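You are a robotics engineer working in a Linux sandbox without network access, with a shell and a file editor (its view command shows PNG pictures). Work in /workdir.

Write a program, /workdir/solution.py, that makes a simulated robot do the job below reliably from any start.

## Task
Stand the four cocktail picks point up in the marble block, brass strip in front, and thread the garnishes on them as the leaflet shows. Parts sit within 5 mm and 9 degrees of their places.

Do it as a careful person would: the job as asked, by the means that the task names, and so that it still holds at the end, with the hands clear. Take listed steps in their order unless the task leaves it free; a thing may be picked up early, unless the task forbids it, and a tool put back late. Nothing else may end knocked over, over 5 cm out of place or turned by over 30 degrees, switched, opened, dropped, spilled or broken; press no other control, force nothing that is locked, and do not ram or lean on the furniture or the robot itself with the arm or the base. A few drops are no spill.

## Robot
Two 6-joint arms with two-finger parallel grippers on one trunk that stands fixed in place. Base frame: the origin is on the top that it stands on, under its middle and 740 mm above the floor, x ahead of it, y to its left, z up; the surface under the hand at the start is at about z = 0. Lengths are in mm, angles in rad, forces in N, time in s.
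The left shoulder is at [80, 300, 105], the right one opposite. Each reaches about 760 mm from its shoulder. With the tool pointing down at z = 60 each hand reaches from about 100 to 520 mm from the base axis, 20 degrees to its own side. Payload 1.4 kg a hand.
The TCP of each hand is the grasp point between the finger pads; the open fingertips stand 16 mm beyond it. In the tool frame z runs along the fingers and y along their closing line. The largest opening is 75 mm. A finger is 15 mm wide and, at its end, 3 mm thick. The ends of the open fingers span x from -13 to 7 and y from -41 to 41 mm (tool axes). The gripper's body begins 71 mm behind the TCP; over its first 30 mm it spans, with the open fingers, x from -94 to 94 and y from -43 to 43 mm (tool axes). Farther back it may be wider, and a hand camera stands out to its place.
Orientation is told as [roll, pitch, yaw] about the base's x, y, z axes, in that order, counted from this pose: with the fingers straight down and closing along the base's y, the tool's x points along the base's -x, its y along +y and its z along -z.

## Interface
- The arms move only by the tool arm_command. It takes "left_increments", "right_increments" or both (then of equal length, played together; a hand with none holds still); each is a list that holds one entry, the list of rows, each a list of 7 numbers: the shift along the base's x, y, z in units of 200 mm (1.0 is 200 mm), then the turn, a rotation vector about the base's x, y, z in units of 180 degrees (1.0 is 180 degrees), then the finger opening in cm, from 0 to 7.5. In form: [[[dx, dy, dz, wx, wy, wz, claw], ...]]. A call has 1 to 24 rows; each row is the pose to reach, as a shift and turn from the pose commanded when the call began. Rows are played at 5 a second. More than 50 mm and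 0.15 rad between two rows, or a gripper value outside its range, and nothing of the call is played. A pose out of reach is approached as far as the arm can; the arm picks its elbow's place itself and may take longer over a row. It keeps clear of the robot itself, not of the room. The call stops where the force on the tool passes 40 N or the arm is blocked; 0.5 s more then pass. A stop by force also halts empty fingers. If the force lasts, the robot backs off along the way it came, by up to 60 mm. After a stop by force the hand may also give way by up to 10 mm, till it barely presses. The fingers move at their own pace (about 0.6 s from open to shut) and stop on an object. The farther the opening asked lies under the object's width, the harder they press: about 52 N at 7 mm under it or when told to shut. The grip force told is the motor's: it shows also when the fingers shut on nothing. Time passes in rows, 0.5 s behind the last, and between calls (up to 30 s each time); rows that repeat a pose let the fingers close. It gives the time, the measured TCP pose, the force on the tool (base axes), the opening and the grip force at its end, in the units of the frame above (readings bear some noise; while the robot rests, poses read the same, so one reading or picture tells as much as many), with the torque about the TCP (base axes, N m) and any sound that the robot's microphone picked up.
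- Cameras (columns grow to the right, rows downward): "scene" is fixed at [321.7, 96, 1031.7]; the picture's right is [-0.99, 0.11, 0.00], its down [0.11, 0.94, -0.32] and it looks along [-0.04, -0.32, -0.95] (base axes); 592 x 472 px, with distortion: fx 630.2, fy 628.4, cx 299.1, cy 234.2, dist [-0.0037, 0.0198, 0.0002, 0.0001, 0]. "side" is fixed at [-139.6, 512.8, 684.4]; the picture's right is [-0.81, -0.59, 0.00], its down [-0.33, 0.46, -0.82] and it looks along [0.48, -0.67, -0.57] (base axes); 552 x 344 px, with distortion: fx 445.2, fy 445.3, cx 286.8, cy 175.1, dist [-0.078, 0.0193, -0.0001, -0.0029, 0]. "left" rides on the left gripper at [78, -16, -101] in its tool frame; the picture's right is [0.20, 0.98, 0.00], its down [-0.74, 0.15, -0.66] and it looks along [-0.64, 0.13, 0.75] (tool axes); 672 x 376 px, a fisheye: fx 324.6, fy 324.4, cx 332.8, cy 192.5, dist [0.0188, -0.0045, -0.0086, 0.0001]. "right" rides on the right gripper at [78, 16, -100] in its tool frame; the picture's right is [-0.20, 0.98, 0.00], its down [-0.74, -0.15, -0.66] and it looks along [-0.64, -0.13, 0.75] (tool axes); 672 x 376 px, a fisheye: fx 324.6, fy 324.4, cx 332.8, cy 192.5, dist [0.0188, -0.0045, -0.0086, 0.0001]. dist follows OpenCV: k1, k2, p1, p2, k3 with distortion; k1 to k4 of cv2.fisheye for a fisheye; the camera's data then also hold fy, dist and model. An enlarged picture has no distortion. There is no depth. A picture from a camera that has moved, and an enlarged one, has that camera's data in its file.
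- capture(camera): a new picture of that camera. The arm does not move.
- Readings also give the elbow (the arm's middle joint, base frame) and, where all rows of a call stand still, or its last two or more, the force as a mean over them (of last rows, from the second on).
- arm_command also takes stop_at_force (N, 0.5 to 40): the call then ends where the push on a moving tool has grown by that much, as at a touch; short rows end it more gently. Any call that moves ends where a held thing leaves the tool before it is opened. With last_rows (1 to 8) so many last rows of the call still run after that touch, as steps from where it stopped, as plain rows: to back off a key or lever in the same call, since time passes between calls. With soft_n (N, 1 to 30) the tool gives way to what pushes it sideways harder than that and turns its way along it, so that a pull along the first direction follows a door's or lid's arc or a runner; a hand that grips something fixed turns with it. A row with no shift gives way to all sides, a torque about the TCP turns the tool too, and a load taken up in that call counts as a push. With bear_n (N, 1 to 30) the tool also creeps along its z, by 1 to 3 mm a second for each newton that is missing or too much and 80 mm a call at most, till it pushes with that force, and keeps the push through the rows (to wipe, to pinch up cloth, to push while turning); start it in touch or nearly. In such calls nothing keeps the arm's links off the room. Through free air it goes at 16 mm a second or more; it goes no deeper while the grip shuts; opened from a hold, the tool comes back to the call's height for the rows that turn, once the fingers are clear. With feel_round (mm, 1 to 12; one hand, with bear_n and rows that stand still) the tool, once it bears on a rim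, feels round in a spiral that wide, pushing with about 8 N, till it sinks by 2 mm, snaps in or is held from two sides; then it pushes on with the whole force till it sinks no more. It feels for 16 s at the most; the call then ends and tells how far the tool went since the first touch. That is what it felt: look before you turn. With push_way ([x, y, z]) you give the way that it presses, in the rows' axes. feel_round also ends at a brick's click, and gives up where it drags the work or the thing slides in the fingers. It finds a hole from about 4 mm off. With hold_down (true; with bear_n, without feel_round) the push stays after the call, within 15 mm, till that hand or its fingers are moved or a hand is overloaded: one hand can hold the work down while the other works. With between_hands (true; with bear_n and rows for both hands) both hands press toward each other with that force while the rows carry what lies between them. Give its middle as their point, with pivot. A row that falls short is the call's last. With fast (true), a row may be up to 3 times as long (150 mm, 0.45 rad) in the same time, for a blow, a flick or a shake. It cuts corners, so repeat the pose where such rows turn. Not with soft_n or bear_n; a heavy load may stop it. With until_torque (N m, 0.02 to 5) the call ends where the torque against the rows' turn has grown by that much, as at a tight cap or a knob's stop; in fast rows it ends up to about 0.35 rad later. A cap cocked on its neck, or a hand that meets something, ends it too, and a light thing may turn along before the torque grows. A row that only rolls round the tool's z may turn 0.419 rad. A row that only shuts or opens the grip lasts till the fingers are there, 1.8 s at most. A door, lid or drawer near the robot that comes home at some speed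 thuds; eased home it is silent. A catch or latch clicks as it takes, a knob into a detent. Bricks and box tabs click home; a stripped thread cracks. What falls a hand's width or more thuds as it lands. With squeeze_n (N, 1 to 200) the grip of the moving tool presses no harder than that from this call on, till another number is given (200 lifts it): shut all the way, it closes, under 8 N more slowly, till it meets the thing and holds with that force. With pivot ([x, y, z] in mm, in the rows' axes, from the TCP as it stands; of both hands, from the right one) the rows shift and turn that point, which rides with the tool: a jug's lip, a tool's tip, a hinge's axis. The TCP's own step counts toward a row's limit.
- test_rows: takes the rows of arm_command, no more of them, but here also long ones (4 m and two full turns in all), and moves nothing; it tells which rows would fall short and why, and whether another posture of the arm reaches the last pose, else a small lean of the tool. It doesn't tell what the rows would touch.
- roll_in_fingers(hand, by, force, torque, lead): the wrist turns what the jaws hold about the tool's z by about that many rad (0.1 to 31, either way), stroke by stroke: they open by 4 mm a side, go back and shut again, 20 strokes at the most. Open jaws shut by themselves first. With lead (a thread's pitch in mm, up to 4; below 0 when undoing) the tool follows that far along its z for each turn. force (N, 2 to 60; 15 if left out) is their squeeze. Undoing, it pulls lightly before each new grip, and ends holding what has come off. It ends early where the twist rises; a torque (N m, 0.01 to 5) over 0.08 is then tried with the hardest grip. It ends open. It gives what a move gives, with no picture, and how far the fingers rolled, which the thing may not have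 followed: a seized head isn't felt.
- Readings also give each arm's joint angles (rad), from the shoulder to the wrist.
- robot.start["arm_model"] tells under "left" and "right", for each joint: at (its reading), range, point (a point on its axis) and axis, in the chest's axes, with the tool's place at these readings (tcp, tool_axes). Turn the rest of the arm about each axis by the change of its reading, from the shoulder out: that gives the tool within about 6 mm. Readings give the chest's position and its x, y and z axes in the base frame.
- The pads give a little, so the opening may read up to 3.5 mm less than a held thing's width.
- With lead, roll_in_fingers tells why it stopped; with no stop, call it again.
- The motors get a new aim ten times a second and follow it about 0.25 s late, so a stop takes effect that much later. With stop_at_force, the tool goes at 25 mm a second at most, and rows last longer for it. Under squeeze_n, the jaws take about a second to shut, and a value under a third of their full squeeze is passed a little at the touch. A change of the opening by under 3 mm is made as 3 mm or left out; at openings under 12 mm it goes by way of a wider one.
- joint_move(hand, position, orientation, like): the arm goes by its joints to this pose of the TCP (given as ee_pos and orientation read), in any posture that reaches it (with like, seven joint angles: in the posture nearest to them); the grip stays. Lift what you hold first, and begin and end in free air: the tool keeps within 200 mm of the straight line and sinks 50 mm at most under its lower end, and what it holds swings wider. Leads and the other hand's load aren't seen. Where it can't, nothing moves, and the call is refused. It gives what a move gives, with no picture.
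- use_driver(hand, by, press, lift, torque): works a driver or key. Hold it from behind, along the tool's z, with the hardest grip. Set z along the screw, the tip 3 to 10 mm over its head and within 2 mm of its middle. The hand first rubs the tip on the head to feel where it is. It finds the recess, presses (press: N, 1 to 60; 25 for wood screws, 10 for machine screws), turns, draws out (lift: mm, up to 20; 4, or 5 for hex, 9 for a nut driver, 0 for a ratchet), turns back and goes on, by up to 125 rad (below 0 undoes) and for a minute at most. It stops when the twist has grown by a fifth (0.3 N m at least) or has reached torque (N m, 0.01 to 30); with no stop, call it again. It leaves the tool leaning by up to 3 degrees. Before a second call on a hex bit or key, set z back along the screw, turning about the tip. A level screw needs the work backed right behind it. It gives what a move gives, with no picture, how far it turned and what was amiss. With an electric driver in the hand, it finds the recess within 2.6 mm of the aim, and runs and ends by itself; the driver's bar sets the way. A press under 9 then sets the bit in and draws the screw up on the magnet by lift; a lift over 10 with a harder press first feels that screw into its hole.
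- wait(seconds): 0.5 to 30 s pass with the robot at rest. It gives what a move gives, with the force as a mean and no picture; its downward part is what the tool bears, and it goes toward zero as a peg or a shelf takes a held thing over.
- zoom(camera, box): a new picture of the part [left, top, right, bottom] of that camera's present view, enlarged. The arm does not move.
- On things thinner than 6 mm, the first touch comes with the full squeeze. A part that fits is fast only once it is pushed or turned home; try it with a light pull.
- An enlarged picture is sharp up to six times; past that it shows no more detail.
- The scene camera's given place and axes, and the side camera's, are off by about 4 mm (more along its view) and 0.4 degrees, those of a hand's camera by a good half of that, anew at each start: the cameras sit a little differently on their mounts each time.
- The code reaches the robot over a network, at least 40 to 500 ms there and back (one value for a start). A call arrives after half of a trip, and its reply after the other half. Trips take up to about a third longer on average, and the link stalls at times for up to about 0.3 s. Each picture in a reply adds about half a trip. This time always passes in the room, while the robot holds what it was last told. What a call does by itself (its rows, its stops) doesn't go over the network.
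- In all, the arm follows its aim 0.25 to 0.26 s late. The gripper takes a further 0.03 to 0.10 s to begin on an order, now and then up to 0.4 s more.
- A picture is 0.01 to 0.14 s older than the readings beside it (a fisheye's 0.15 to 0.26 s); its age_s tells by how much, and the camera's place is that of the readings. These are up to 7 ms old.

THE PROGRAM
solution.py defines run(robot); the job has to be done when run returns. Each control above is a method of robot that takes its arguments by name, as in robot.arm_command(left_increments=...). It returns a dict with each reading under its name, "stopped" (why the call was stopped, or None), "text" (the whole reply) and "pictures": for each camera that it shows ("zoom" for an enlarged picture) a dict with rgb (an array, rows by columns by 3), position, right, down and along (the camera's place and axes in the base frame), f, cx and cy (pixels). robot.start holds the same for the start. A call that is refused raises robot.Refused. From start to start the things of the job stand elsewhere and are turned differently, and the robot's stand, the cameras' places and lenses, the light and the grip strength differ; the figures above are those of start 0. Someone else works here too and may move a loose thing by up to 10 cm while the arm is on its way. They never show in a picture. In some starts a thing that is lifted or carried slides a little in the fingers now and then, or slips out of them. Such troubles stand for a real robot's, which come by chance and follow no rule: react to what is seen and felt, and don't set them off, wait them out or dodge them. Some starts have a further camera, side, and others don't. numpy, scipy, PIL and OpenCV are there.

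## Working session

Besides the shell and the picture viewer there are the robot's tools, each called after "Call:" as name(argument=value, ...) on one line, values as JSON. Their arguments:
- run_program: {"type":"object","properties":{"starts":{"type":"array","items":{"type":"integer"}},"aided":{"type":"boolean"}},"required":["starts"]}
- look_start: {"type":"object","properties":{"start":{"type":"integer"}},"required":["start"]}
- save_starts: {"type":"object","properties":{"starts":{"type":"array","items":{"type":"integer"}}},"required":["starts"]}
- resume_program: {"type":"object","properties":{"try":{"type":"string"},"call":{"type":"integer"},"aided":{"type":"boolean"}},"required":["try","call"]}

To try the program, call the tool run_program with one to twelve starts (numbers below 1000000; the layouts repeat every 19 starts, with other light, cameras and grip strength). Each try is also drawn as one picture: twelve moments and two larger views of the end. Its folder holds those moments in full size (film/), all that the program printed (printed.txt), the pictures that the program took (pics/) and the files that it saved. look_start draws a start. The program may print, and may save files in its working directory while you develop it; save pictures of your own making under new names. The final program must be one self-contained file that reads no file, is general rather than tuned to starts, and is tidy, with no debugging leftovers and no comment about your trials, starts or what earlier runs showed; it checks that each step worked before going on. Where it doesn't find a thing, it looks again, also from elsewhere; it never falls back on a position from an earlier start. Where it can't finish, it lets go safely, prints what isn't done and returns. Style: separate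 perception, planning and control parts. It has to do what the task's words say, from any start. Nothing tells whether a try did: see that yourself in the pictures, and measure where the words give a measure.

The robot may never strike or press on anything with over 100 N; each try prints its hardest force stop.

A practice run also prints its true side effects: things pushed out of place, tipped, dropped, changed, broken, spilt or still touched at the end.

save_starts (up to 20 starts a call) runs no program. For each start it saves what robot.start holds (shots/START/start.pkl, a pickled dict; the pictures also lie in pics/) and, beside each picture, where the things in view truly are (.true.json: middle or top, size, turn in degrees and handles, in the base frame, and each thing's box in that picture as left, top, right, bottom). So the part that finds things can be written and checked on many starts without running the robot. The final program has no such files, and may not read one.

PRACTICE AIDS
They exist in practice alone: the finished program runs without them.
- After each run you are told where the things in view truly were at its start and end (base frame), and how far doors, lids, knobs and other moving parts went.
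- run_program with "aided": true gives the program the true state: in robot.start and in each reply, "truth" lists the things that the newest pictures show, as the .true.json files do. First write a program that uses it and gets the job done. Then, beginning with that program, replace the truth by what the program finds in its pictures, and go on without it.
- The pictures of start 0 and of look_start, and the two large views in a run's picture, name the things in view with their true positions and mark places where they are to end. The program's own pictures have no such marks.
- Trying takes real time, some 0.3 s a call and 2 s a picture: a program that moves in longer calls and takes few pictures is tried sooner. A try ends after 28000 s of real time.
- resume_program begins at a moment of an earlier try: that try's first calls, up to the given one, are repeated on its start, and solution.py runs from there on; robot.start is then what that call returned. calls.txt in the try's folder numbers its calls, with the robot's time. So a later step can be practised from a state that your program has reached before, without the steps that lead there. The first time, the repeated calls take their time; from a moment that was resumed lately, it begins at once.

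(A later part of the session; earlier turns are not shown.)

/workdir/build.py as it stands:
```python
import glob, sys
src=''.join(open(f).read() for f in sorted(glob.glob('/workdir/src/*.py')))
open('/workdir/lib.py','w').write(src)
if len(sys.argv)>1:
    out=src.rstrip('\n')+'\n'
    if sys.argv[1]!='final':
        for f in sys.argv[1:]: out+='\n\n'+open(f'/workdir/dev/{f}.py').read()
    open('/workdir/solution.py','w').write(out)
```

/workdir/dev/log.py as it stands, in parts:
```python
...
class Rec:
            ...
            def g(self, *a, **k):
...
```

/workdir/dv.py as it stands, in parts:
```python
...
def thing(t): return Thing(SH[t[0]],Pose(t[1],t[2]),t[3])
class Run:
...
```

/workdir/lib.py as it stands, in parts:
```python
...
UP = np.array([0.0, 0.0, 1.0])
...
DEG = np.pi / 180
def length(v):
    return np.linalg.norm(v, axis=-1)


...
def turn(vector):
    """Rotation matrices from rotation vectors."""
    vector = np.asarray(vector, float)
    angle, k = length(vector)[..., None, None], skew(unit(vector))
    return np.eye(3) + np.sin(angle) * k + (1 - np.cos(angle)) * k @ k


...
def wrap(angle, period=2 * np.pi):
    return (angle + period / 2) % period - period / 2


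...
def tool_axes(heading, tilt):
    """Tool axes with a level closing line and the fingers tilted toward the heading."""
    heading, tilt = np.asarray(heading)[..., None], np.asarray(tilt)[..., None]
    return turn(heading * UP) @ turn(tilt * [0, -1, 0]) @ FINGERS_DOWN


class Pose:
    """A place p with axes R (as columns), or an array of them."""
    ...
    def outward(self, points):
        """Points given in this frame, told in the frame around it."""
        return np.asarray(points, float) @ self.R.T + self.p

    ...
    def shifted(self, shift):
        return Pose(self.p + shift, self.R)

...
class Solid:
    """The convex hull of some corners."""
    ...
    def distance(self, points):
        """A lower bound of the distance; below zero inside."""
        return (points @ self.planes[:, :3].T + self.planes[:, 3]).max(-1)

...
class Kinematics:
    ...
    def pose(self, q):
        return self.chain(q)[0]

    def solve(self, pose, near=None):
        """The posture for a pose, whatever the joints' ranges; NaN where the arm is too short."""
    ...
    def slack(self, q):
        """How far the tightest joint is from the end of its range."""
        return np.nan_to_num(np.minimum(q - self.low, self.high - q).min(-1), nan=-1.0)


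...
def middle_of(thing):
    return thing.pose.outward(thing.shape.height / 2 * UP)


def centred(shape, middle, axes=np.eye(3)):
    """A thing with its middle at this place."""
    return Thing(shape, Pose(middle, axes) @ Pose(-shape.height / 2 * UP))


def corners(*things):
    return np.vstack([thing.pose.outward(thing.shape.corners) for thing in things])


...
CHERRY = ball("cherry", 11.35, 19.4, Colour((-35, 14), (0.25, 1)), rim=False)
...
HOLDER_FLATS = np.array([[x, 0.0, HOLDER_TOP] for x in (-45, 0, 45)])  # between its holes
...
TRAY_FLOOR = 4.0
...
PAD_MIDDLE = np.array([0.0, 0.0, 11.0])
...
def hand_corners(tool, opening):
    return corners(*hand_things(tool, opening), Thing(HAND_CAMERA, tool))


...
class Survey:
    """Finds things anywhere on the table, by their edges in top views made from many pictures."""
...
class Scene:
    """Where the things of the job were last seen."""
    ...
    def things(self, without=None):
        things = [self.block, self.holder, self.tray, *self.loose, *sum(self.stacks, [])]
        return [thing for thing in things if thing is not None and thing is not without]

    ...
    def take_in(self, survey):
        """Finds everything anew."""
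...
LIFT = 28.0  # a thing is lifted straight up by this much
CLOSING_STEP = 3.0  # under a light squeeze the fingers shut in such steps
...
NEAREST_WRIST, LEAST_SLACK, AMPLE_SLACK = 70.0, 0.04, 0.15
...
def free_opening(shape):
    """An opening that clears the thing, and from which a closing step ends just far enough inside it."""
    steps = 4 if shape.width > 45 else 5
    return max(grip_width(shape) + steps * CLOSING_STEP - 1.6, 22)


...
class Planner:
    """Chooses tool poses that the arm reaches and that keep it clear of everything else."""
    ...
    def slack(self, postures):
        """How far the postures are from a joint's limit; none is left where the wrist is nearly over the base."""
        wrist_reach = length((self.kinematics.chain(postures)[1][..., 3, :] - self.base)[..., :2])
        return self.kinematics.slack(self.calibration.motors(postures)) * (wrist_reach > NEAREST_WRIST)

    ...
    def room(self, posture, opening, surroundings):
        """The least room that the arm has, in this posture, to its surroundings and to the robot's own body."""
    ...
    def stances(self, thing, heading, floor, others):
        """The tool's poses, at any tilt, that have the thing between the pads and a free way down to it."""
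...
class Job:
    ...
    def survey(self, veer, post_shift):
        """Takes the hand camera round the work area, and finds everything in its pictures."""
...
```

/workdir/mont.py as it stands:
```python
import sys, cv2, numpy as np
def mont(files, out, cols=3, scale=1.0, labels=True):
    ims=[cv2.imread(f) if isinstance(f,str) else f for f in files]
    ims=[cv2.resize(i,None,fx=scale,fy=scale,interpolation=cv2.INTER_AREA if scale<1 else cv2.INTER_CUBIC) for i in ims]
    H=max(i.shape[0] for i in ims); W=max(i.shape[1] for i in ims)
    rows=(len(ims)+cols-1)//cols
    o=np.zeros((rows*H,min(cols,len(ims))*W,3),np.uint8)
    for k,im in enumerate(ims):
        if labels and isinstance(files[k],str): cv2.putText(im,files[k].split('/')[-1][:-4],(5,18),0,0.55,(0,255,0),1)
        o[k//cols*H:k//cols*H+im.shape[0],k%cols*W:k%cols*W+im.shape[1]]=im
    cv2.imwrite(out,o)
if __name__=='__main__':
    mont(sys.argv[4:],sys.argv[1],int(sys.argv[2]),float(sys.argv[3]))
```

Call:
run_program(starts=[1134,1135,1136,1137], aided=true)

```text
start 1134: the program ran to its end; ended at 1614 s after 824 calls; force stops 0; side effects: none; picture: runs/034_start1134/film.png
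truly, at the start (base frame, mm): marble pick block middle [384.0, -96.0, 17.0], turned -92.0 degrees; steel cocktail pick middle [272.0, -316.0, 64.0], turned -102.0 degrees; red cherry middle [201.0, -127.0, 14.0], turned -95.0 degrees; orange wheel middle [253.0, -179.0, 8.0], turned -95.0 degrees; red cherry middle [210.0, -17.0, 14.0], turned -95.0 degrees; steel cocktail pick middle [316.0, -325.0, 64.0], turned -102.0 degrees; candied ginger middle [188.0, -183.0, 11.0], turned -95.0 degrees; lime wheel middle [148.0, -67.0, 8.0], turned -95.0 degrees; red cherry middle [138.0, -178.0, 14.0], turned -95.0 degrees; steel cocktail pick middle [360.0, -335.0, 64.0], turned -102.0 degrees; green olive middle [158.0, 45.0, 16.0], turned -95.0 degrees; pearl onion middle [211.0, -72.0, 13.0], turned -95.0 degrees; green olive middle [265.0, -107.0, 16.0], turned -95.0 degrees; steel cocktail pick middle [404.0, -344.0, 64.0], turned -102.0 degrees; pineapple cube middle [207.0, 40.0, 13.0], turned -95.0 degrees; orange wheel middle [271.0, 26.0, 8.0], turned -95.0 degrees
truly, at the end (base frame, mm): marble pick block middle [384.0, -96.0, 17.0], turned -92.0 degrees; steel cocktail pick middle [389.0, -189.0, 68.0], turned -88.0 degrees; red cherry middle [392.0, -66.0, 84.0], turned -150.0 degrees; orange wheel middle [390.0, -190.0, 75.0], turned -107.0 degrees; red cherry middle [394.0, -4.0, 90.0], turned -32.0 degrees; steel cocktail pick middle [391.0, -128.0, 68.0], turned -105.0 degrees; candied ginger middle [392.0, -66.0, 60.0], turned 178.0 degrees; lime wheel middle [393.0, -66.0, 70.0], turned -67.0 degrees; red cherry middle [389.0, -188.0, 89.0], turned 135.0 degrees; steel cocktail pick middle [393.0, -65.0, 68.0], turned -98.0 degrees; green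 olive middle [390.0, -128.0, 65.0], turned -179.0 degrees; pearl onion middle [391.0, -129.0, 86.0], turned -155.0 degrees; green olive middle [390.0, -128.0, 106.0], turned -90.0 degrees; steel cocktail pick middle [394.0, -4.0, 68.0], turned -90.0 degrees; pineapple cube middle [390.0, -189.0, 62.0], turned 178.0 degrees; orange wheel middle [394.0, -4.0, 76.0], turned -120.0 degrees
Setback: the orange wheel is not seen where it should be
Setback: tossed
Setback: tossed
calls 824 real 1475 cpu 290 []

start 1135: the program ran to its end; ended at 970 s after 442 calls; force stops 0; side effects: none; picture: runs/034_start1135/film.png
truly, at the start (base frame, mm): marble pick block middle [467.0, -102.0, 17.0], turned -91.0 degrees; steel cocktail pick middle [318.0, -425.0, 64.0], turned -74.0 degrees; red cherry middle [310.0, -184.0, 14.0], turned -85.0 degrees; orange wheel middle [371.0, -227.0, 8.0], turned -85.0 degrees; red cherry middle [301.0, -75.0, 14.0], turned -85.0 degrees; steel cocktail pick middle [362.0, -412.0, 64.0], turned -74.0 degrees; candied ginger middle [307.0, -242.0, 11.0], turned -85.0 degrees; lime wheel middle [248.0, -134.0, 8.0], turned -85.0 degrees; red cherry middle [257.0, -246.0, 14.0], turned -85.0 degrees; steel cocktail pick middle [405.0, -400.0, 64.0], turned -74.0 degrees; green olive middle [238.0, -23.0, 16.0], turned -85.0 degrees; pearl onion middle [310.0, -129.0, 13.0], turned -85.0 degrees; green olive middle [370.0, -154.0, 16.0], turned -85.0 degrees; steel cocktail pick middle [448.0, -387.0, 64.0], turned -74.0 degrees; pineapple cube middle [288.0, -18.0, 13.0], turned -85.0 degrees; orange wheel middle [354.0, -22.0, 8.0], turned -85.0 degrees
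truly, at the end (base frame, mm): marble pick block middle [467.0, -102.0, 17.0], turned -91.0 degrees; steel cocktail pick middle [473.0, -195.0, 68.0], turned -45.0 degrees; red cherry middle [310.0, -184.0, 14.0], turned -85.0 degrees; orange wheel middle [371.0, -227.0, 8.0], turned -85.0 degrees; red cherry middle [301.0, -75.0, 14.0], turned -85.0 degrees; steel cocktail pick middle [474.0, -132.0, 68.0], turned -75.0 degrees; candied ginger middle [307.0, -242.0, 11.0], turned -85.0 degrees; lime wheel middle [248.0, -134.0, 8.0], turned -85.0 degrees; red cherry middle [257.0, -246.0, 14.0], turned -85.0 degrees; steel cocktail pick middle [475.0, -71.0, 68.0], turned -68.0 degrees; green olive middle [238.0, -23.0, 16.0], turned -85.0 degrees; pearl onion middle [310.0, -129.0, 13.0], turned -85.0 degrees; green olive middle [370.0, -154.0, 16.0], turned -85.0 degrees; steel cocktail pick middle [476.0, -9.0, 68.0], turned -70.0 degrees; pineapple cube middle [288.0, -18.0, 13.0], turned -85.0 degrees; orange wheel middle [354.0, -22.0, 8.0], turned -85.0 degrees
Setback: tossed
Setback: the stray cherry could not be stood up
Setback: the stray cherry could not be stood up
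Setback: the stray cherry could not be stood up
Setback: the stray cherry could not be stood up
Setback: the stray cherry could not be stood up
Not done: the cherry at seat 1
Not done: the candied ginger at seat 2
Not done: the olive at seat 3
Not done: the pineapple cube at seat 4
Not done: the orange wheel at seat 1
Not done: the lime wheel at seat 2
Not done: the pearl onion at seat 3
Not done: the orange wheel at seat 4
Not done: the cherry at seat 1
Not done: the cherry at seat 2
Not done: the olive at seat 3
Not done: the cherry at seat 4
calls 442 real 932 cpu 282 []

start 1136: the program ran to its end; ended at 1522 s after 770 calls; force stops 0; side effects: none; picture: runs/034_start1136/film.png
truly, at the start (base frame, mm): marble pick block middle [468.0, -241.0, 17.0], turned -90.0 degrees; steel cocktail pick middle [339.0, -509.0, 64.0], turned -76.0 degrees; red cherry middle [269.0, -296.0, 14.0], turned -93.0 degrees; orange wheel middle [323.0, -347.0, 8.0], turned -93.0 degrees; red cherry middle [275.0, -186.0, 14.0], turned -93.0 degrees; steel cocktail pick middle [383.0, -498.0, 64.0], turned -76.0 degrees; candied ginger middle [258.0, -353.0, 11.0], turned -93.0 degrees; lime wheel middle [214.0, -238.0, 8.0], turned -93.0 degrees; red cherry middle [208.0, -350.0, 14.0], turned -93.0 degrees; steel cocktail pick middle [426.0, -487.0, 64.0], turned -76.0 degrees; green olive middle [221.0, -126.0, 16.0], turned -93.0 degrees; pearl onion middle [277.0, -242.0, 13.0], turned -93.0 degrees; green olive middle [333.0, -275.0, 16.0], turned -93.0 degrees; steel cocktail pick middle [470.0, -475.0, 64.0], turned -76.0 degrees; pineapple cube middle [271.0, -129.0, 13.0], turned -93.0 degrees; orange wheel middle [335.0, -142.0, 8.0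], turned -93.0 degrees
truly, at the end (base frame, mm): marble pick block middle [468.0, -241.0, 17.0], turned -90.0 degrees; steel cocktail pick middle [480.0, -333.0, 68.0], turned -55.0 degrees; red cherry middle [269.0, -296.0, 14.0], turned -93.0 degrees; orange wheel middle [460.0, -321.0, 58.0], turned -71.0 degrees; red cherry middle [275.0, -186.0, 14.0], turned -93.0 degrees; steel cocktail pick middle [475.0, -272.0, 68.0], turned -23.0 degrees; candied ginger middle [476.0, -211.0, 60.0], turned 0.0 degrees; lime wheel middle [476.0, -211.0, 70.0], turned -26.0 degrees; red cherry middle [208.0, -350.0, 14.0], turned -93.0 degrees; steel cocktail pick middle [475.0, -211.0, 68.0], turned -83.0 degrees; green olive middle [221.0, -126.0, 16.0], turned -93.0 degrees; pearl onion middle [475.0, -272.0, 86.0], turned -22.0 degrees; green olive middle [476.0, -271.0, 65.0], turned 34.0 degrees; steel cocktail pick middle [474.0, -149.0, 68.0], turned -75.0 degrees; pineapple cube middle [481.0, -332.0, 62.0], turned -98.0 degrees; orange wheel middle [474.0, -149.0, 76.0], turned -115.0 degrees
Setback: tossed
Setback: tossed
Setback: tossed
Setback: no orange wheel is seen that can be gripped
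Setback: no orange wheel is seen that can be gripped
Setback: no orange wheel is seen that can be gripped
Setback: no orange wheel is seen that can be gripped
Setback: no orange wheel is seen that can be gripped
Not done: the orange wheel at seat 4
Not done: the cherry at seat 1
Not done: the cherry at seat 2
Not done: the olive at seat 3
Not done: the cherry at seat 4
calls 770 real 1789 cpu 739 []

start 1137: the program ran to its end; ended at 1403 s after 809 calls; force stops 0; side effects: none; picture: runs/034_start1137/film.png
truly, at the start (base frame, mm): marble pick block middle [460.0, -154.0, 17.0], turned -86.0 degrees; steel cocktail pick middle [253.0, -338.0, 64.0], turned -93.0 degrees; red cherry middle [242.0, -185.0, 14.0], turned -91.0 degrees; orange wheel middle [298.0, -233.0, 8.0], turned -91.0 degrees; red cherry middle [244.0, -75.0, 14.0], turned -91.0 degrees; steel cocktail pick middle [298.0, -340.0, 64.0], turned -93.0 degrees; candied ginger middle [233.0, -242.0, 11.0], turned -91.0 degrees; lime wheel middle [185.0, -129.0, 8.0], turned -91.0 degrees; red cherry middle [183.0, -241.0, 14.0], turned -91.0 degrees; steel cocktail pick middle [343.0, -342.0, 64.0], turned -93.0 degrees; green olive middle [186.0, -17.0, 16.0], turned -91.0 degrees; pearl onion middle [248.0, -130.0, 13.0], turned -91.0 degrees; green olive middle [304.0, -160.0, 16.0], turned -91.0 degrees; steel cocktail pick middle [388.0, -344.0, 64.0], turned -93.0 degrees; pineapple cube middle [236.0, -18.0, 13.0], turned -91.0 degrees; orange wheel middle [301.0, -27.0, 8.0], turned -91.0 degrees
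truly, at the end (base frame, mm): marble pick block middle [460.0, -154.0, 17.0], turned -86.0 degrees; steel cocktail pick middle [473.0, -246.0, 68.0], turned -62.0 degrees; red cherry middle [465.0, -124.0, 84.0], turned -156.0 degrees; orange wheel middle [473.0, -245.0, 75.0], turned -138.0 degrees; red cherry middle [460.0, -62.0, 90.0], turned 86.0 degrees; steel cocktail pick middle [469.0, -185.0, 68.0], turned -87.0 degrees; candied ginger middle [464.0, -123.0, 60.0], turned -85.0 degrees; lime wheel middle [465.0, -124.0, 70.0], turned -19.0 degrees; red cherry middle [472.0, -246.0, 89.0], turned 167.0 degrees; steel cocktail pick middle [465.0, -123.0, 68.0], turned -81.0 degrees; green olive middle [468.0, -185.0, 65.0], turned -168.0 degrees; pearl onion middle [469.0, -186.0, 86.0], turned -146.0 degrees; green olive middle [469.0, -186.0, 106.0], turned -125.0 degrees; steel cocktail pick middle [461.0, -62.0, 68.0], turned -74.0 degrees; pineapple cube middle [473.0, -245.0, 62.0], turned -175.0 degrees; orange wheel middle [460.0, -62.0, 76.0], turned -143.0 degrees
Setback: the arm was stopped on its way up
The orange wheel has left the fingers
Setback: tossed
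The orange wheel has left the fingers
Setback: the part is no longer in the fingers
Setback: tossed
calls 809 real 1388 cpu 281 ['297 STOPPED stopped in row 9 (right hand): the held thing le', '507 STOPPED stopped in row 4 (right hand): the held thing le']
```

```bash
cd /workdir && python3 build.py final; for s in 1134 1135 1136 1137; do echo "#### $s"; grep -E "TOSS|INSPECT|RIGHTING|STRAYS|SETBACK|STOPPED|leant" runs/034_start$s/notes.txt | cut -c1-170; done
```

```text
#### 1134
38 == STRAYS []
370 SETBACK the orange wheel is not seen where it should be
408 == STRAYS [('ora', array([ 245.7, -151.5,    7.2]))]
421 == INSPECT orange wheel [ 246.2 -151.1    7.9] lean 1 toward -94
467 == TOSS cherry [339.9  -8.1 150. ]
469 SETBACK tossed
507 == STRAYS [('che', array([344.7,  -4.8,   7.7]))]
521 == INSPECT cherry [343.6  -5.6   8.9] lean 65 toward 26
521 == RIGHTING (161, -15, -45, 35, 'lean', 77)
553 == INSPECT cherry [ 341.2 -326.1   33.5] lean 74 toward 177
553 == RIGHTING (-3, 50, 105, -25, 'lean', 1)
582 == INSPECT cherry [ 339.  -330.5   33.8] lean 1 toward -71
649 == TOSS olive [ 379.1 -125.6  150. ]
651 SETBACK tossed
689 == STRAYS [('oli', array([ 327.4, -174. ,    6.7]))]
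703 == INSPECT olive [ 327.1 -173.3    8.2] lean 82 toward 67
703 == RIGHTING (142, -15, 75, -15, 'lean', 82)
739 == INSPECT olive [ 295.  -319.6   34.1] lean 97 toward 176
739 == RIGHTING (-4, 50, 120, -45, 'lean', 2)
767 == INSPECT olive [ 337.6 -329.9   35.9] lean 1 toward -20
#### 1135
38 == STRAYS []
182 == TOSS cherry [466.3 -18.1 150. ]
184 SETBACK tossed
222 == STRAYS [('che', array([383.9,  31.7,   6. ]))]
235 == INSPECT cherry [383.7  31.9   6.8] lean 85 toward 115
235 == RIGHTING None
235 SETBACK the stray cherry could not be stood up
272 == STRAYS [('che', array([384. ,  31.7,   5.6]))]
287 == INSPECT cherry [383.1  31.6   6.7] lean 86 toward 110
287 == RIGHTING None
287 SETBACK the stray cherry could not be stood up
325 == STRAYS [('che', array([384.5,  32.1,   4.9]))]
339 == INSPECT cherry [383.8  32.3   6.4] lean 78 toward 117
339 == RIGHTING None
339 SETBACK the stray cherry could not be stood up
376 == STRAYS [('che', array([383.7,  31.5,   5.9]))]
389 == INSPECT cherry [383.4  31.7   7. ] lean 84 toward 117
389 == RIGHTING None
389 SETBACK the stray cherry could not be stood up
426 == STRAYS [('che', array([384.3,  32.3,   4.7]))]
441 == INSPECT cherry [383.1  31.8   6.9] lean 90 toward 106
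441 == RIGHTING None
441 SETBACK the stray cherry could not be stood up
#### 1136
38 == STRAYS []
234 == TOSS olive [ 368.3 -273.1  150. ]
236 SETBACK tossed
274 == STRAYS [('oli', array([ 374.7, -274.3,    6.5]))]
287 == INSPECT olive [ 375.6 -273.7    7.7] lean 71 toward 171
287 == RIGHTING (-9, 20, 90, -45, 'lean', 6)
314 == INSPECT olive [ 359.4 -498.6   36.4] lean 2 toward -39
437 == TOSS pearl onion [ 443.4 -266.7  150. ]
439 SETBACK tossed
477 == STRAYS [('pea', array([ 397.4, -229.9,    6.8]))]
491 == INSPECT pearl onion [ 397.2 -229.4    7.7] lean 62 toward -151
491 == RIGHTING (14, 15, 90, -45, 'lean', 13)
524 == INSPECT pearl onion [ 355.3 -501.8   33. ] lean 1 toward 48
563 == TOSS orange wheel [ 439.2 -336.7  150. ]
565 SETBACK tossed
603 == STRAYS []
606 SETBACK no orange wheel is seen that can be gripped
643 == STRAYS []
647 SETBACK no orange wheel is seen that can be gripped
684 == STRAYS []
688 SETBACK no orange wheel is seen that can be gripped
725 == STRAYS []
728 SETBACK no orange wheel is seen that can be gripped
765 == STRAYS []
769 SETBACK no orange wheel is seen that can be gripped
#### 1137
38 == STRAYS []
297 STOPPED stopped in row 9 (right hand): the held thing left the tool; the commanded pose is now the measured one
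297 SETBACK the arm was stopped on its way up
336 == STRAYS [('ora', array([303.6, -38.7,   7.1]))]
349 == INSPECT orange wheel [303.6 -38.2   7.9] lean 1 toward -25
441 == TOSS orange wheel [ 373.9 -241.   150. ]
443 SETBACK tossed
481 == STRAYS [('ora', array([ 404.5, -257.2,    2.1]))]
494 == INSPECT orange wheel [ 404.5 -256.6    4.2] lean 1 toward 0
507 STOPPED stopped in row 4 (right hand): the held thing left the tool; the commanded pose is now the measured one
509 SETBACK the part is no longer in the fingers
547 == STRAYS [('ora', array([ 405. , -255.9,    2.2]))]
561 == INSPECT orange wheel [ 405.3 -255.7    2.6] lean 0 toward 50
613 == TOSS cherry [352.6 -69.9 150. ]
615 SETBACK tossed
653 == STRAYS [('che', array([ 388.8, -128.6,    9.1]))]
667 == INSPECT cherry [ 389.5 -128.2    9. ] lean 67 toward 158
667 == RIGHTING (143, -15, -15, 50, 'lean', 14)
698 == INSPECT cherry [ 314.2 -343.8   35.7] lean 1 toward -92
```

```bash
cd /workdir && cat nt.sh; cat t82.py; python3 t82.py 034; cat t75.py cs.py
```

```text
#!/bin/bash
# nt.sh run from to : compact notes
awk -v a=$2 -v b=$3 '$1+0>=a && $1+0<=b' runs/$1/notes.txt | grep -v -e 'fit orient' -e 'fit find' -e 'fit check' | grep -Ev "${4:-@@@}" | sed 's/  */ /g; s/\[ /[/g; s/ \]/]/g; s/ True//; s/ None//; s/np.float64//' | cut -c1-130
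import glob,re,numpy as np,sys
num=lambda s:[float(x) for x in s.split()]
for d in sorted(sum([glob.glob(f'runs/{r}*') for r in sys.argv[1:]],[])):
    L=[l for l in open(d+'/notes.txt') if re.match(r'\d+ +(glide|settle|SEAT|== PUT|dip|== TAKE)',l)]
    out=[]; puts=sum('== PUT' in l for l in L); dips=sum(' dip ' in l for l in L); takes=sum('TAKE' in l for l in L)
    for a,b,c in zip(L,L[1:],L[2:]):
        if 'SEAT' in a and 'glide' in b and 'settle' in c:
            g=num(re.search(r'err \[(.*?)\]',b)[1])[2]+12; s=num(re.search(r'err \[(.*?)\]',c)[1])[2]; out.append((g,s,int(c.split()[0])))
    o=np.array(out); print(d[5:],'puts',puts,'dips',dips,'hover after glide min %.1f med %.1f | after settle min %.1f med %.1f'%(o[:,0].min(),np.median(o[:,0]),o[:,1].min(),np.median(o[:,1])),[(int(n),round(g),round(s)) for g,s,n in o if s<4][:6])
034_start1134 puts 17 dips 17 hover after glide min 7.4 med 9.6 | after settle min 7.5 med 9.4 []
034_start1135 puts 4 dips 4 hover after glide min 5.6 med 13.2 | after settle min 7.6 med 11.9 []
034_start1136 puts 11 dips 11 hover after glide min 7.0 med 9.0 | after settle min 7.2 med 8.9 []
034_start1137 puts 18 dips 17 hover after glide min 5.5 med 9.0 | after settle min 5.9 med 8.2 []
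# extract the surveys and inspections of toss runs into small files
from dv import *
import glob,re,os
os.makedirs('cases',exist_ok=True)
for d in sorted(glob.glob(f'runs/{sys.argv[1]}*')):
    r=Run(d[5:]); notes=open(d+'/notes.txt').read().split('\n'); V=r.D['views']
    for l in notes:
        m=re.match(r'(\d+) == SURVEY \[(.*?)\]',l)
        if m and int(m[1])>50:
            n=int(m[1]); ks=[k for k in V if n-40<k<=n and V[k]['picture'].get('model')=='fisheye' and V[k].get('side')=='right'][-18:]
            pickle.dump(dict(views={k:V[k] for k in ks},counts=[int(x) for x in m[2].split(',')]),open(f'cases/s_{d[5:8]}_{d[14:]}_{n}.pkl','wb'))
    seen=set()
    for k,o in r.fits:
        if k['by']=='find_lie' and tuple(k['views']) not in seen and k['views']:
            seen.add(tuple(k['views']))
            pickle.dump(dict(views={n:V[n] for n in k['views']},before=k['before'],others=k['others']),open(f'cases/i_{d[5:8]}_{d[14:]}_{k["views"][-1]}.pkl','wb'))
    del r,V
from dv import *
import glob
def mkview(n,d):
    v=View(dec(d['picture']),Pose(*d['pose'])); v.n=n; v.truth=d['truth']; v.tool=Pose(*d['tool']); v.opening=d['opening']; v.screens=hand_things(v.tool,v.opening); return v
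def case(f):
    D=pickle.load(open(f,'rb')); D['views']=[mkview(n,d) for n,d in D['views'].items()]; return D
def near_truth(views,name,p):
    T=[t for v in views[::-1] for t in v.truth or [] if name in t['name']]
    return min(T,key=lambda t:length(np.array(t['centre'])-p)) if T else None
def mid0(D):
    b=D['before']; return b[1]+SH[b[0]].height/2*UP
```

```bash
cd /workdir && python3 t75.py 034; cat dv.py; cat t73.py; cat t80.py; ls cases | grep 034
```

```text
from lib import *
import pickle,time,sys,json
from mont import mont
np.set_printoptions(precision=2,suppress=True,linewidth=200)
def dec(p): return dict(p,rgb=cv2.imdecode(p['rgb'],1)[:,:,::-1].copy())
def rp(r): return Pose(r['right_ee_pos'],Rotation.from_euler('xyz',r['right_orientation']).as_matrix()@FINGERS_DOWN)
def truth(s): return json.load(open(f'/workdir/shots/{s%19}/pics/000_scene.true.json'))['things']
def draw(view,things,others=(),k=1,flip=True,col=(0,255,0),im=None):
    if im is None: im=cv2.resize(view.rgb[:,:,::-1],None,fx=k,fy=k,interpolation=cv2.INTER_CUBIC)
    for t in things:
        P,_=shown_edges(t.shape,t.pose,view,others)
        for u in view.project(t.pose.outward(P)): cv2.circle(im,tuple(np.round(((u+.5)*k-.5)*16).astype(int)),16,col,-1,cv2.LINE_AA,4)
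    return im[::-1,::-1].copy() if flip else im
SH={s.name:s for s in (*GARNISHES,PICK,BLOCK,HOLDER,TRAY)}
def thing(t): return Thing(SH[t[0]],Pose(t[1],t[2]),t[3])
class Run:
    def __init__(s,name):
        s.name=name; D=pickle.load(open(f'/workdir/runs/{name}/log.pkl','rb')); s.D=D; s.log=D['log']; s.start=s.log[0][2]; s._v={}
        s.fits=[(k,r) for n,k,r in s.log if n=='measure']
        s.K=Kinematics(s.start,'right'); s.C=Calibration(s.K,rp(s.start).inverse()@camera_pose(s.start['pictures']['right'])); s.C.errors=D['errors']; s.C.landmarks=D['landmarks']
    def view(s,n):
        if n not in s._v:
            if len(s._v)>30: s._v.pop(next(iter(s._v)))
            d=s.D['views'][n]; v=View(dec(d['picture']),Pose(*d['pose']) if 'pose' in d else None); v.n=n; v.truth=d['truth']
            if 'tool' in d: v.tool=Pose(*d['tool']); v.opening=d['opening']; v.screens=hand_things(v.tool,v.opening); v.motors=d['motors']; v.play=d['play']
            s._v[n]=v
        return s._v[n]
    def survey(s,lo=0,hi=45): return [s.view(n) for n,d in s.D['views'].items() if 'pose' in d and d['picture'].get('model')=='fisheye' and lo<=n<hi and d.get('side')!='left']
def ortho(v,o,ex,ey,nx,ny):
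    g=np.asarray(o,float)+np.arange(nx)[None,:,None]*np.asarray(ex,float)+np.arange(ny)[:,None,None]*np.asarray(ey,float)
    return sample(v.rgb[:,:,::-1].copy(),v.project(g)), Survey.sharpness(v,g)
def mosaic(V,*a):
    t=0;w=1e-3
    for v in V: i,k=ortho(v,*a); t=t+i*k[...,None]**2; w=w+k[...,None]**2
    return (t/w).astype(np.uint8)
def old(run):
    L=pickle.load(open(f'/workdir/runs/{run}/log.pkl','rb')); st=L[0][2]; K=Kinematics(st,'right'); mount=rp(st).inverse()@camera_pose(st['pictures']['right'])
    S=[]; play=np.zeros(6); qp=None
    for l in L:
        r=l[2]
        if 'right_ee_pos' in r:
            q0=np.array(r['right_joint angles'])[K.JOINTS]; q=K.solve(rp(r),q0)
            if qp is not None: play=np.clip(play+(q-qp)/Calibration.PLAY,-1,1)
            qp=q
        if 'right' in r['pictures']:
            p=dec(r['pictures']['right']); v=View(p); v.motors=K.solve(camera_pose(p)@mount.inverse(),q); v.play=play; v.opening=75; S.append(v)
    return S
def relocate(V,C):
    for v in V: v.tool=C.kinematics.pose(C.joints(v.motors,v.play)); v.pose=v.tool@C.mount; v.screens=hand_things(v.tool,v.opening)
def moves(r):
    K=r.K; aim=rp(r.start); rd=lambda rep:(np.array(rep['right_joint angles'])[K.JOINTS]+K.solve(rp(rep),np.array(rep['right_joint angles'])[K.JOINTS]))/2
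    q=rd(r.start); qa=q; out=[]; n=-1
    for nm,k,rep in r.log:
        n+=nm!='measure'
        if nm!='arm_command': continue
        rows=np.array(k['right_increments'][0]); P=Pose(aim.p+rows[:,:3]*200,turn(rows[:,3:6]*np.pi)@aim.R); q1=rd(rep)
        A=K.solve(P,q1); out.append(dict(n=n,a0=qa,q0=q,A=A,a1=A[-1],q1=q1,F=rep['right_force'])); aim=Pose(P.p[-1],P.R[-1]); q,qa=q1,A[-1]
        if rep['stopped'] or 'out of reach' in rep['text']: aim=rp(rep); qa=q; out.pop()
    return out
from dv import *
import glob
rng=np.random.default_rng(1)
def scene_of(r):
    sc=Scene(); sc.take_in(Survey(r.survey()))
    sc.loose=[t for t in sc.loose if t.shape is not PICK]
    for s in range(4): sc.stacks[s].append(sc.seated_pick(s))
    return sc
tl=lambda T: np.arctan2((turn(T.yaw*UP).T@T.axis)[0],-T.axis[2])/DEG
for d in sorted(glob.glob('runs/030*'))[int(sys.argv[1])::2]:
    r=Run(d[5:]); sc=scene_of(r); P=Planner(r.C); out=[]
    for k in range(4):
        src=[t for t in sc.loose if t.shape in GARNISHES[2:]]; src=src[rng.integers(len(src))]; oth=sc.things(without=src)
        while True:
            p=src.pose.p+(sc.hole(rng.integers(4))-src.pose.p)*rng.uniform()+rng.normal(size=3)*12
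            b=sc.block.pose.inward(p); t=sc.tray.pose.inward(p)
            p[2]=sc.block.pose.p[2]+src.shape.width/2+(34 if abs(b[0])<128 and abs(b[1])<34 else 4 if abs(t[0])<140 and abs(t[1])<85 else 0)
            if all(s.distance(o.pose.inward(p))>src.shape.width/2-1.5 for o in oth for s in o.shape.solids): break
        yaw=rng.uniform(-90,90); th=centred(src.shape,p,turn(yaw*DEG*UP)@turn([0,(90 if src.shape.yaws else rng.uniform(75,105))*DEG,0]))
        t0=time.time(); plan=P.righting(th,sc.holder,oth)
        if plan is None: out.append(f'{src.shape.name[:3]} {p.round()} NONE'); continue
        g,e=plan; lean=np.arccos(abs((e.R@g.R.T@th.pose.axis)[2]))/DEG
        out.append(f'{src.shape.name[:3]} z{p[2]:.0f} b{yaw:.0f} g({g.yaw/DEG:.0f},{tl(g):.0f}) r({e.yaw/DEG:.0f},{tl(e):.0f}) lean{lean:.0f} {time.time()-t0:.0f}s')
        if lean>25:
            th=th._replace(pose=e@g.inverse()@th.pose); th=th._replace(pose=th.pose.shifted(-3*UP)); g,e=P.righting(th,sc.holder,oth)
            out[-1]+=f' THEN g({g.yaw/DEG:.0f},{tl(g):.0f}) r({e.yaw/DEG:.0f},{tl(e):.0f}) lean{np.arccos(abs((e.R@g.R.T@th.pose.axis)[2]))/DEG:.0f}'
    print(d[-4:],' | '.join(out),flush=True)
from cs import *
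D=case(glob.glob(f'cases/s_*{sys.argv[1]}.pkl')[0]); m=np.array(eval(sys.argv[2]),float); S=Survey(D['views']); row=[]
print([t for t in D['views'][5].truth if 'wheel' in t['name']])
for v in S.best_views(m,4):
    u=v.project(m); s=v.scale(m)*80/140
    g=u+s*np.stack(np.meshgrid(np.arange(-140,140),np.arange(-140,140)),-1)
    row.append(sample(v.rgb,g)[::-1,::-1,::-1])
cv2.imwrite('v/a.png',np.hstack(row))
i_034_1134_384.pkl
i_034_1134_386.pkl
i_034_1134_408.pkl
i_034_1134_421.pkl
i_034_1134_480.pkl
i_034_1134_521.pkl
i_034_1134_553.pkl
i_034_1134_582.pkl
i_034_1134_665.pkl
i_034_1134_703.pkl
i_034_1134_739.pkl
i_034_1134_767.pkl
i_034_1135_216.pkl
i_034_1135_235.pkl
i_034_1135_237.pkl
i_034_1135_287.pkl
i_034_1135_307.pkl
i_034_1135_339.pkl
i_034_1135_370.pkl
i_034_1135_389.pkl
i_034_1135_391.pkl
i_034_1135_441.pkl
i_034_1136_247.pkl
i_034_1136_287.pkl
i_034_1136_314.pkl
i_034_1136_446.pkl
i_034_1136_455.pkl
i_034_1136_465.pkl
i_034_1136_491.pkl
i_034_1136_524.pkl
i_034_1136_568.pkl
i_034_1136_591.pkl
i_034_1136_593.pkl
i_034_1136_599.pkl
i_034_1136_601.pkl
i_034_1136_612.pkl
i_034_1136_631.pkl
i_034_1136_639.pkl
i_034_1136_641.pkl
i_034_1136_668.pkl
i_034_1136_670.pkl
i_034_1136_672.pkl
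i_034_1136_678.pkl
i_034_1136_680.pkl
i_034_1136_690.pkl
i_034_1136_713.pkl
i_034_1136_715.pkl
i_034_1136_721.pkl
i_034_1136_723.pkl
i_034_1136_734.pkl
i_034_1136_753.pkl
i_034_1136_759.pkl
i_034_1136_761.pkl
i_034_1136_763.pkl
i_034_1137_324.pkl
i_034_1137_349.pkl
i_034_1137_463.pkl
i_034_1137_494.pkl
i_034_1137_529.pkl
i_034_1137_561.pkl
i_034_1137_635.pkl
i_034_1137_667.pkl
i_034_1137_698.pkl
s_034_1134_408.pkl
s_034_1134_507.pkl
s_034_1134_689.pkl
s_034_1135_222.pkl
s_034_1135_272.pkl
s_034_1135_325.pkl
s_034_1135_376.pkl
s_034_1135_426.pkl
s_034_1136_274.pkl
s_034_1136_477.pkl
s_034_1136_603.pkl
s_034_1136_643.pkl
s_034_1136_684.pkl
s_034_1136_725.pkl
s_034_1136_765.pkl
s_034_1137_336.pkl
s_034_1137_481.pkl
s_034_1137_547.pkl
s_034_1137_653.pkl
```

View /workdir/runs/034_start1135/film.png

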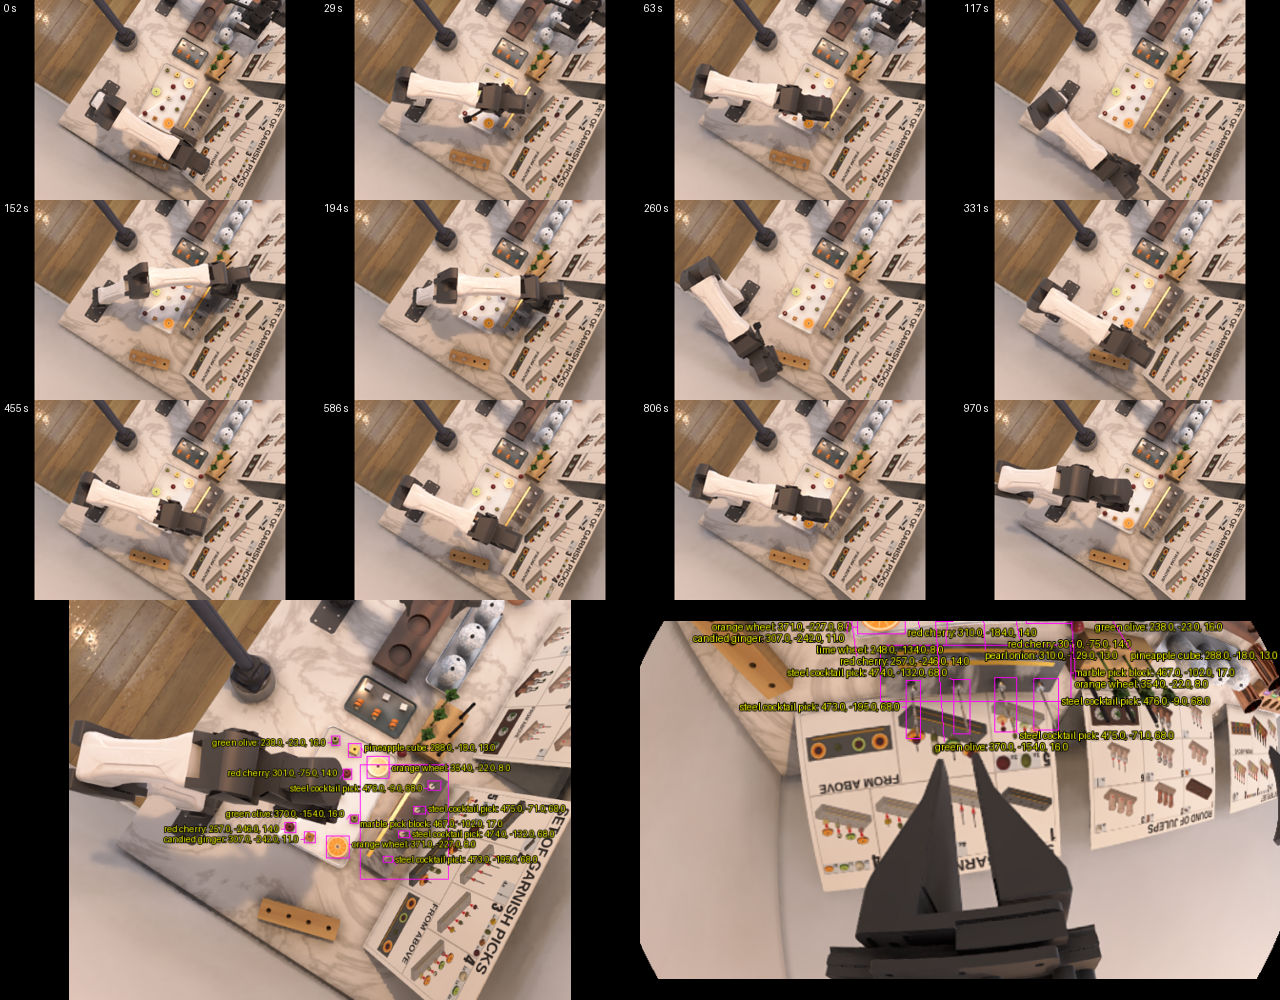

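```bash
cd /workdir && cat > t86.py <<'E'
from cs import *
import lib
r=Run('034_start1135'); sc=Scene(); sc.stacks=[[1],[1],[1],[1]]; sc.take_in(Survey(r.survey(184,222))); P=Planner(r.C)
th=[t for t in sc.loose if t.shape is CHERRY and t.pose.p[1]>0][0]; oth=sc.things(without=th)
th=centred(CHERRY,[383.7,31.9,6.8],turn(115*DEG*UP)@turn([0,85*DEG,0]))
print('table',sc.holder.pose.p,sc.block.pose.p,sc.tray.pose.p, 'lowest',corners(th)[:,2].min())
self=P; thing=th; others=oth; heading=115*DEG; floor=sc.holder.pose.p[2]+TRAY_FLOOR
surroundings, middle = self.surroundings(thing, others, None), middle_of(thing)
ground = np.vstack([corners(thing, *others), self.base]) * [1, 1, 0]
known_ground = Solid(np.vstack([ground, ground + 600 * UP]))
points, opening = surroundings.points, free_opening(thing.shape) + CLOSING_STEP
points = points[(points[:, 2] > middle[2] - 7) | (length(points - middle) > 35)]
shadows = np.vstack([points - depth * UP for depth in (20, 40, 60, 80)])
surroundings = surroundings._replace(points=np.vstack([points, shadows[shadows[:, 2] > middle[2] - 7]]))
turns, tilts = np.array(list(product(range(0, 360, 15), range(-50, 61, 5)))).T * DEG
axes = tool_axes(heading + turns, tilts); tools = Pose(middle - axes @ PAD_MIDDLE, axes)
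postures = self.kinematics.solve(tools.shifted([[0 * UP], [LIFT * UP]])); slack = self.slack(postures).min(0)
rows=[]
for i in np.flatnonzero(slack>LEAST_SLACK):
    tool=Pose(tools.p[i],axes[i]); hand=hand_corners(tool,opening)
    af=(hand[:,2]-np.minimum(floor+8,middle[2]-8+length(hand-middle)/12)).min(); kg=(20+hand[:,2]/5-known_ground.distance(hand)).min()
    rows.append((round(wrap(heading+turns[i])/DEG),round(tilts[i]/DEG),af,kg,self.room(postures[0,i],opening,surroundings)))
R=np.array(rows); print(len(R),(R[:,2]>0).sum(),(R[:,3]>0).sum(),(R[:,4]>1).sum()); g=R[(R[:,2]>0)&(R[:,4]>1)]; print(g[np.argsort(-g[:,3])][:12]); g=R[(R[:,2]>0)&(R[:,3]>0)]; print(g[np.argsort(-g[:,4])][:12])
print(len(list(P.stances(th,heading,floor,oth))))
for spot in sc.holder.pose.outward(HOLDER_FLATS + 15*UP): print(spot,len(list(P.stances(centred(CHERRY,spot),0.0,floor,oth))))
E
python3 t86.py; python3 t80.py 1136_603 "(460,-321,50)" | cut -c1-600
```

```text
table [ 381.25 -408.01   -6.68] [ 465.45 -105.91   -4.28] [ 306.9  -130.91   -6.29] lowest -4.549491371420496
217 73 41 55
[[ 25.    15.     0.13 -28.85   8.8 ]
 [ 25.    10.     0.39 -34.28   8.7 ]
 [ 85.    15.     0.13 -35.29  15.  ]
 [ 40.    15.     0.13 -35.55  13.42]
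 [100.    15.     0.13 -35.76  11.74]
 [ 55.    15.     0.13 -36.46  15.  ]
 [ 70.    15.     0.13 -37.26  15.  ]
 [ 25.     5.     0.7  -39.47   8.33]
 [ 40.    10.     0.39 -42.31  12.84]
 [ 85.    10.     0.39 -43.32  15.  ]
 [100.    10.     0.39 -43.66  11.71]
 [ 55.    10.     0.39 -44.18  15.  ]]
[]
0
[ 338.16 -420.98   34.32] 99
[ 381.25 -408.01   34.32] 64
[ 424.34 -395.05   34.32] 91
[{'name': 'orange wheel', 'centre': [460.0, -321.0, 58.0], 'size': [50.0, 50.0, 8.0], 'yaw': -71.0, 'tilt': 60, 'foot_top_z': [26.0, 90.0]}, {'name': 'lime wheel', 'centre': [476.0, -211.0, 70.0], 'size': [42.0, 42.0, 8.0], 'yaw': -26.0, 'tilt': 0, 'foot_top_z': [66.0, 74.0]}, {'name': 'orange wheel', 'centre': [474.0, -149.0, 76.0], 'size': [50.0, 50.0, 8.0], 'yaw': -115.0, 'tilt': 0, 'foot_top_z': [72.0, 80.0]}]
```

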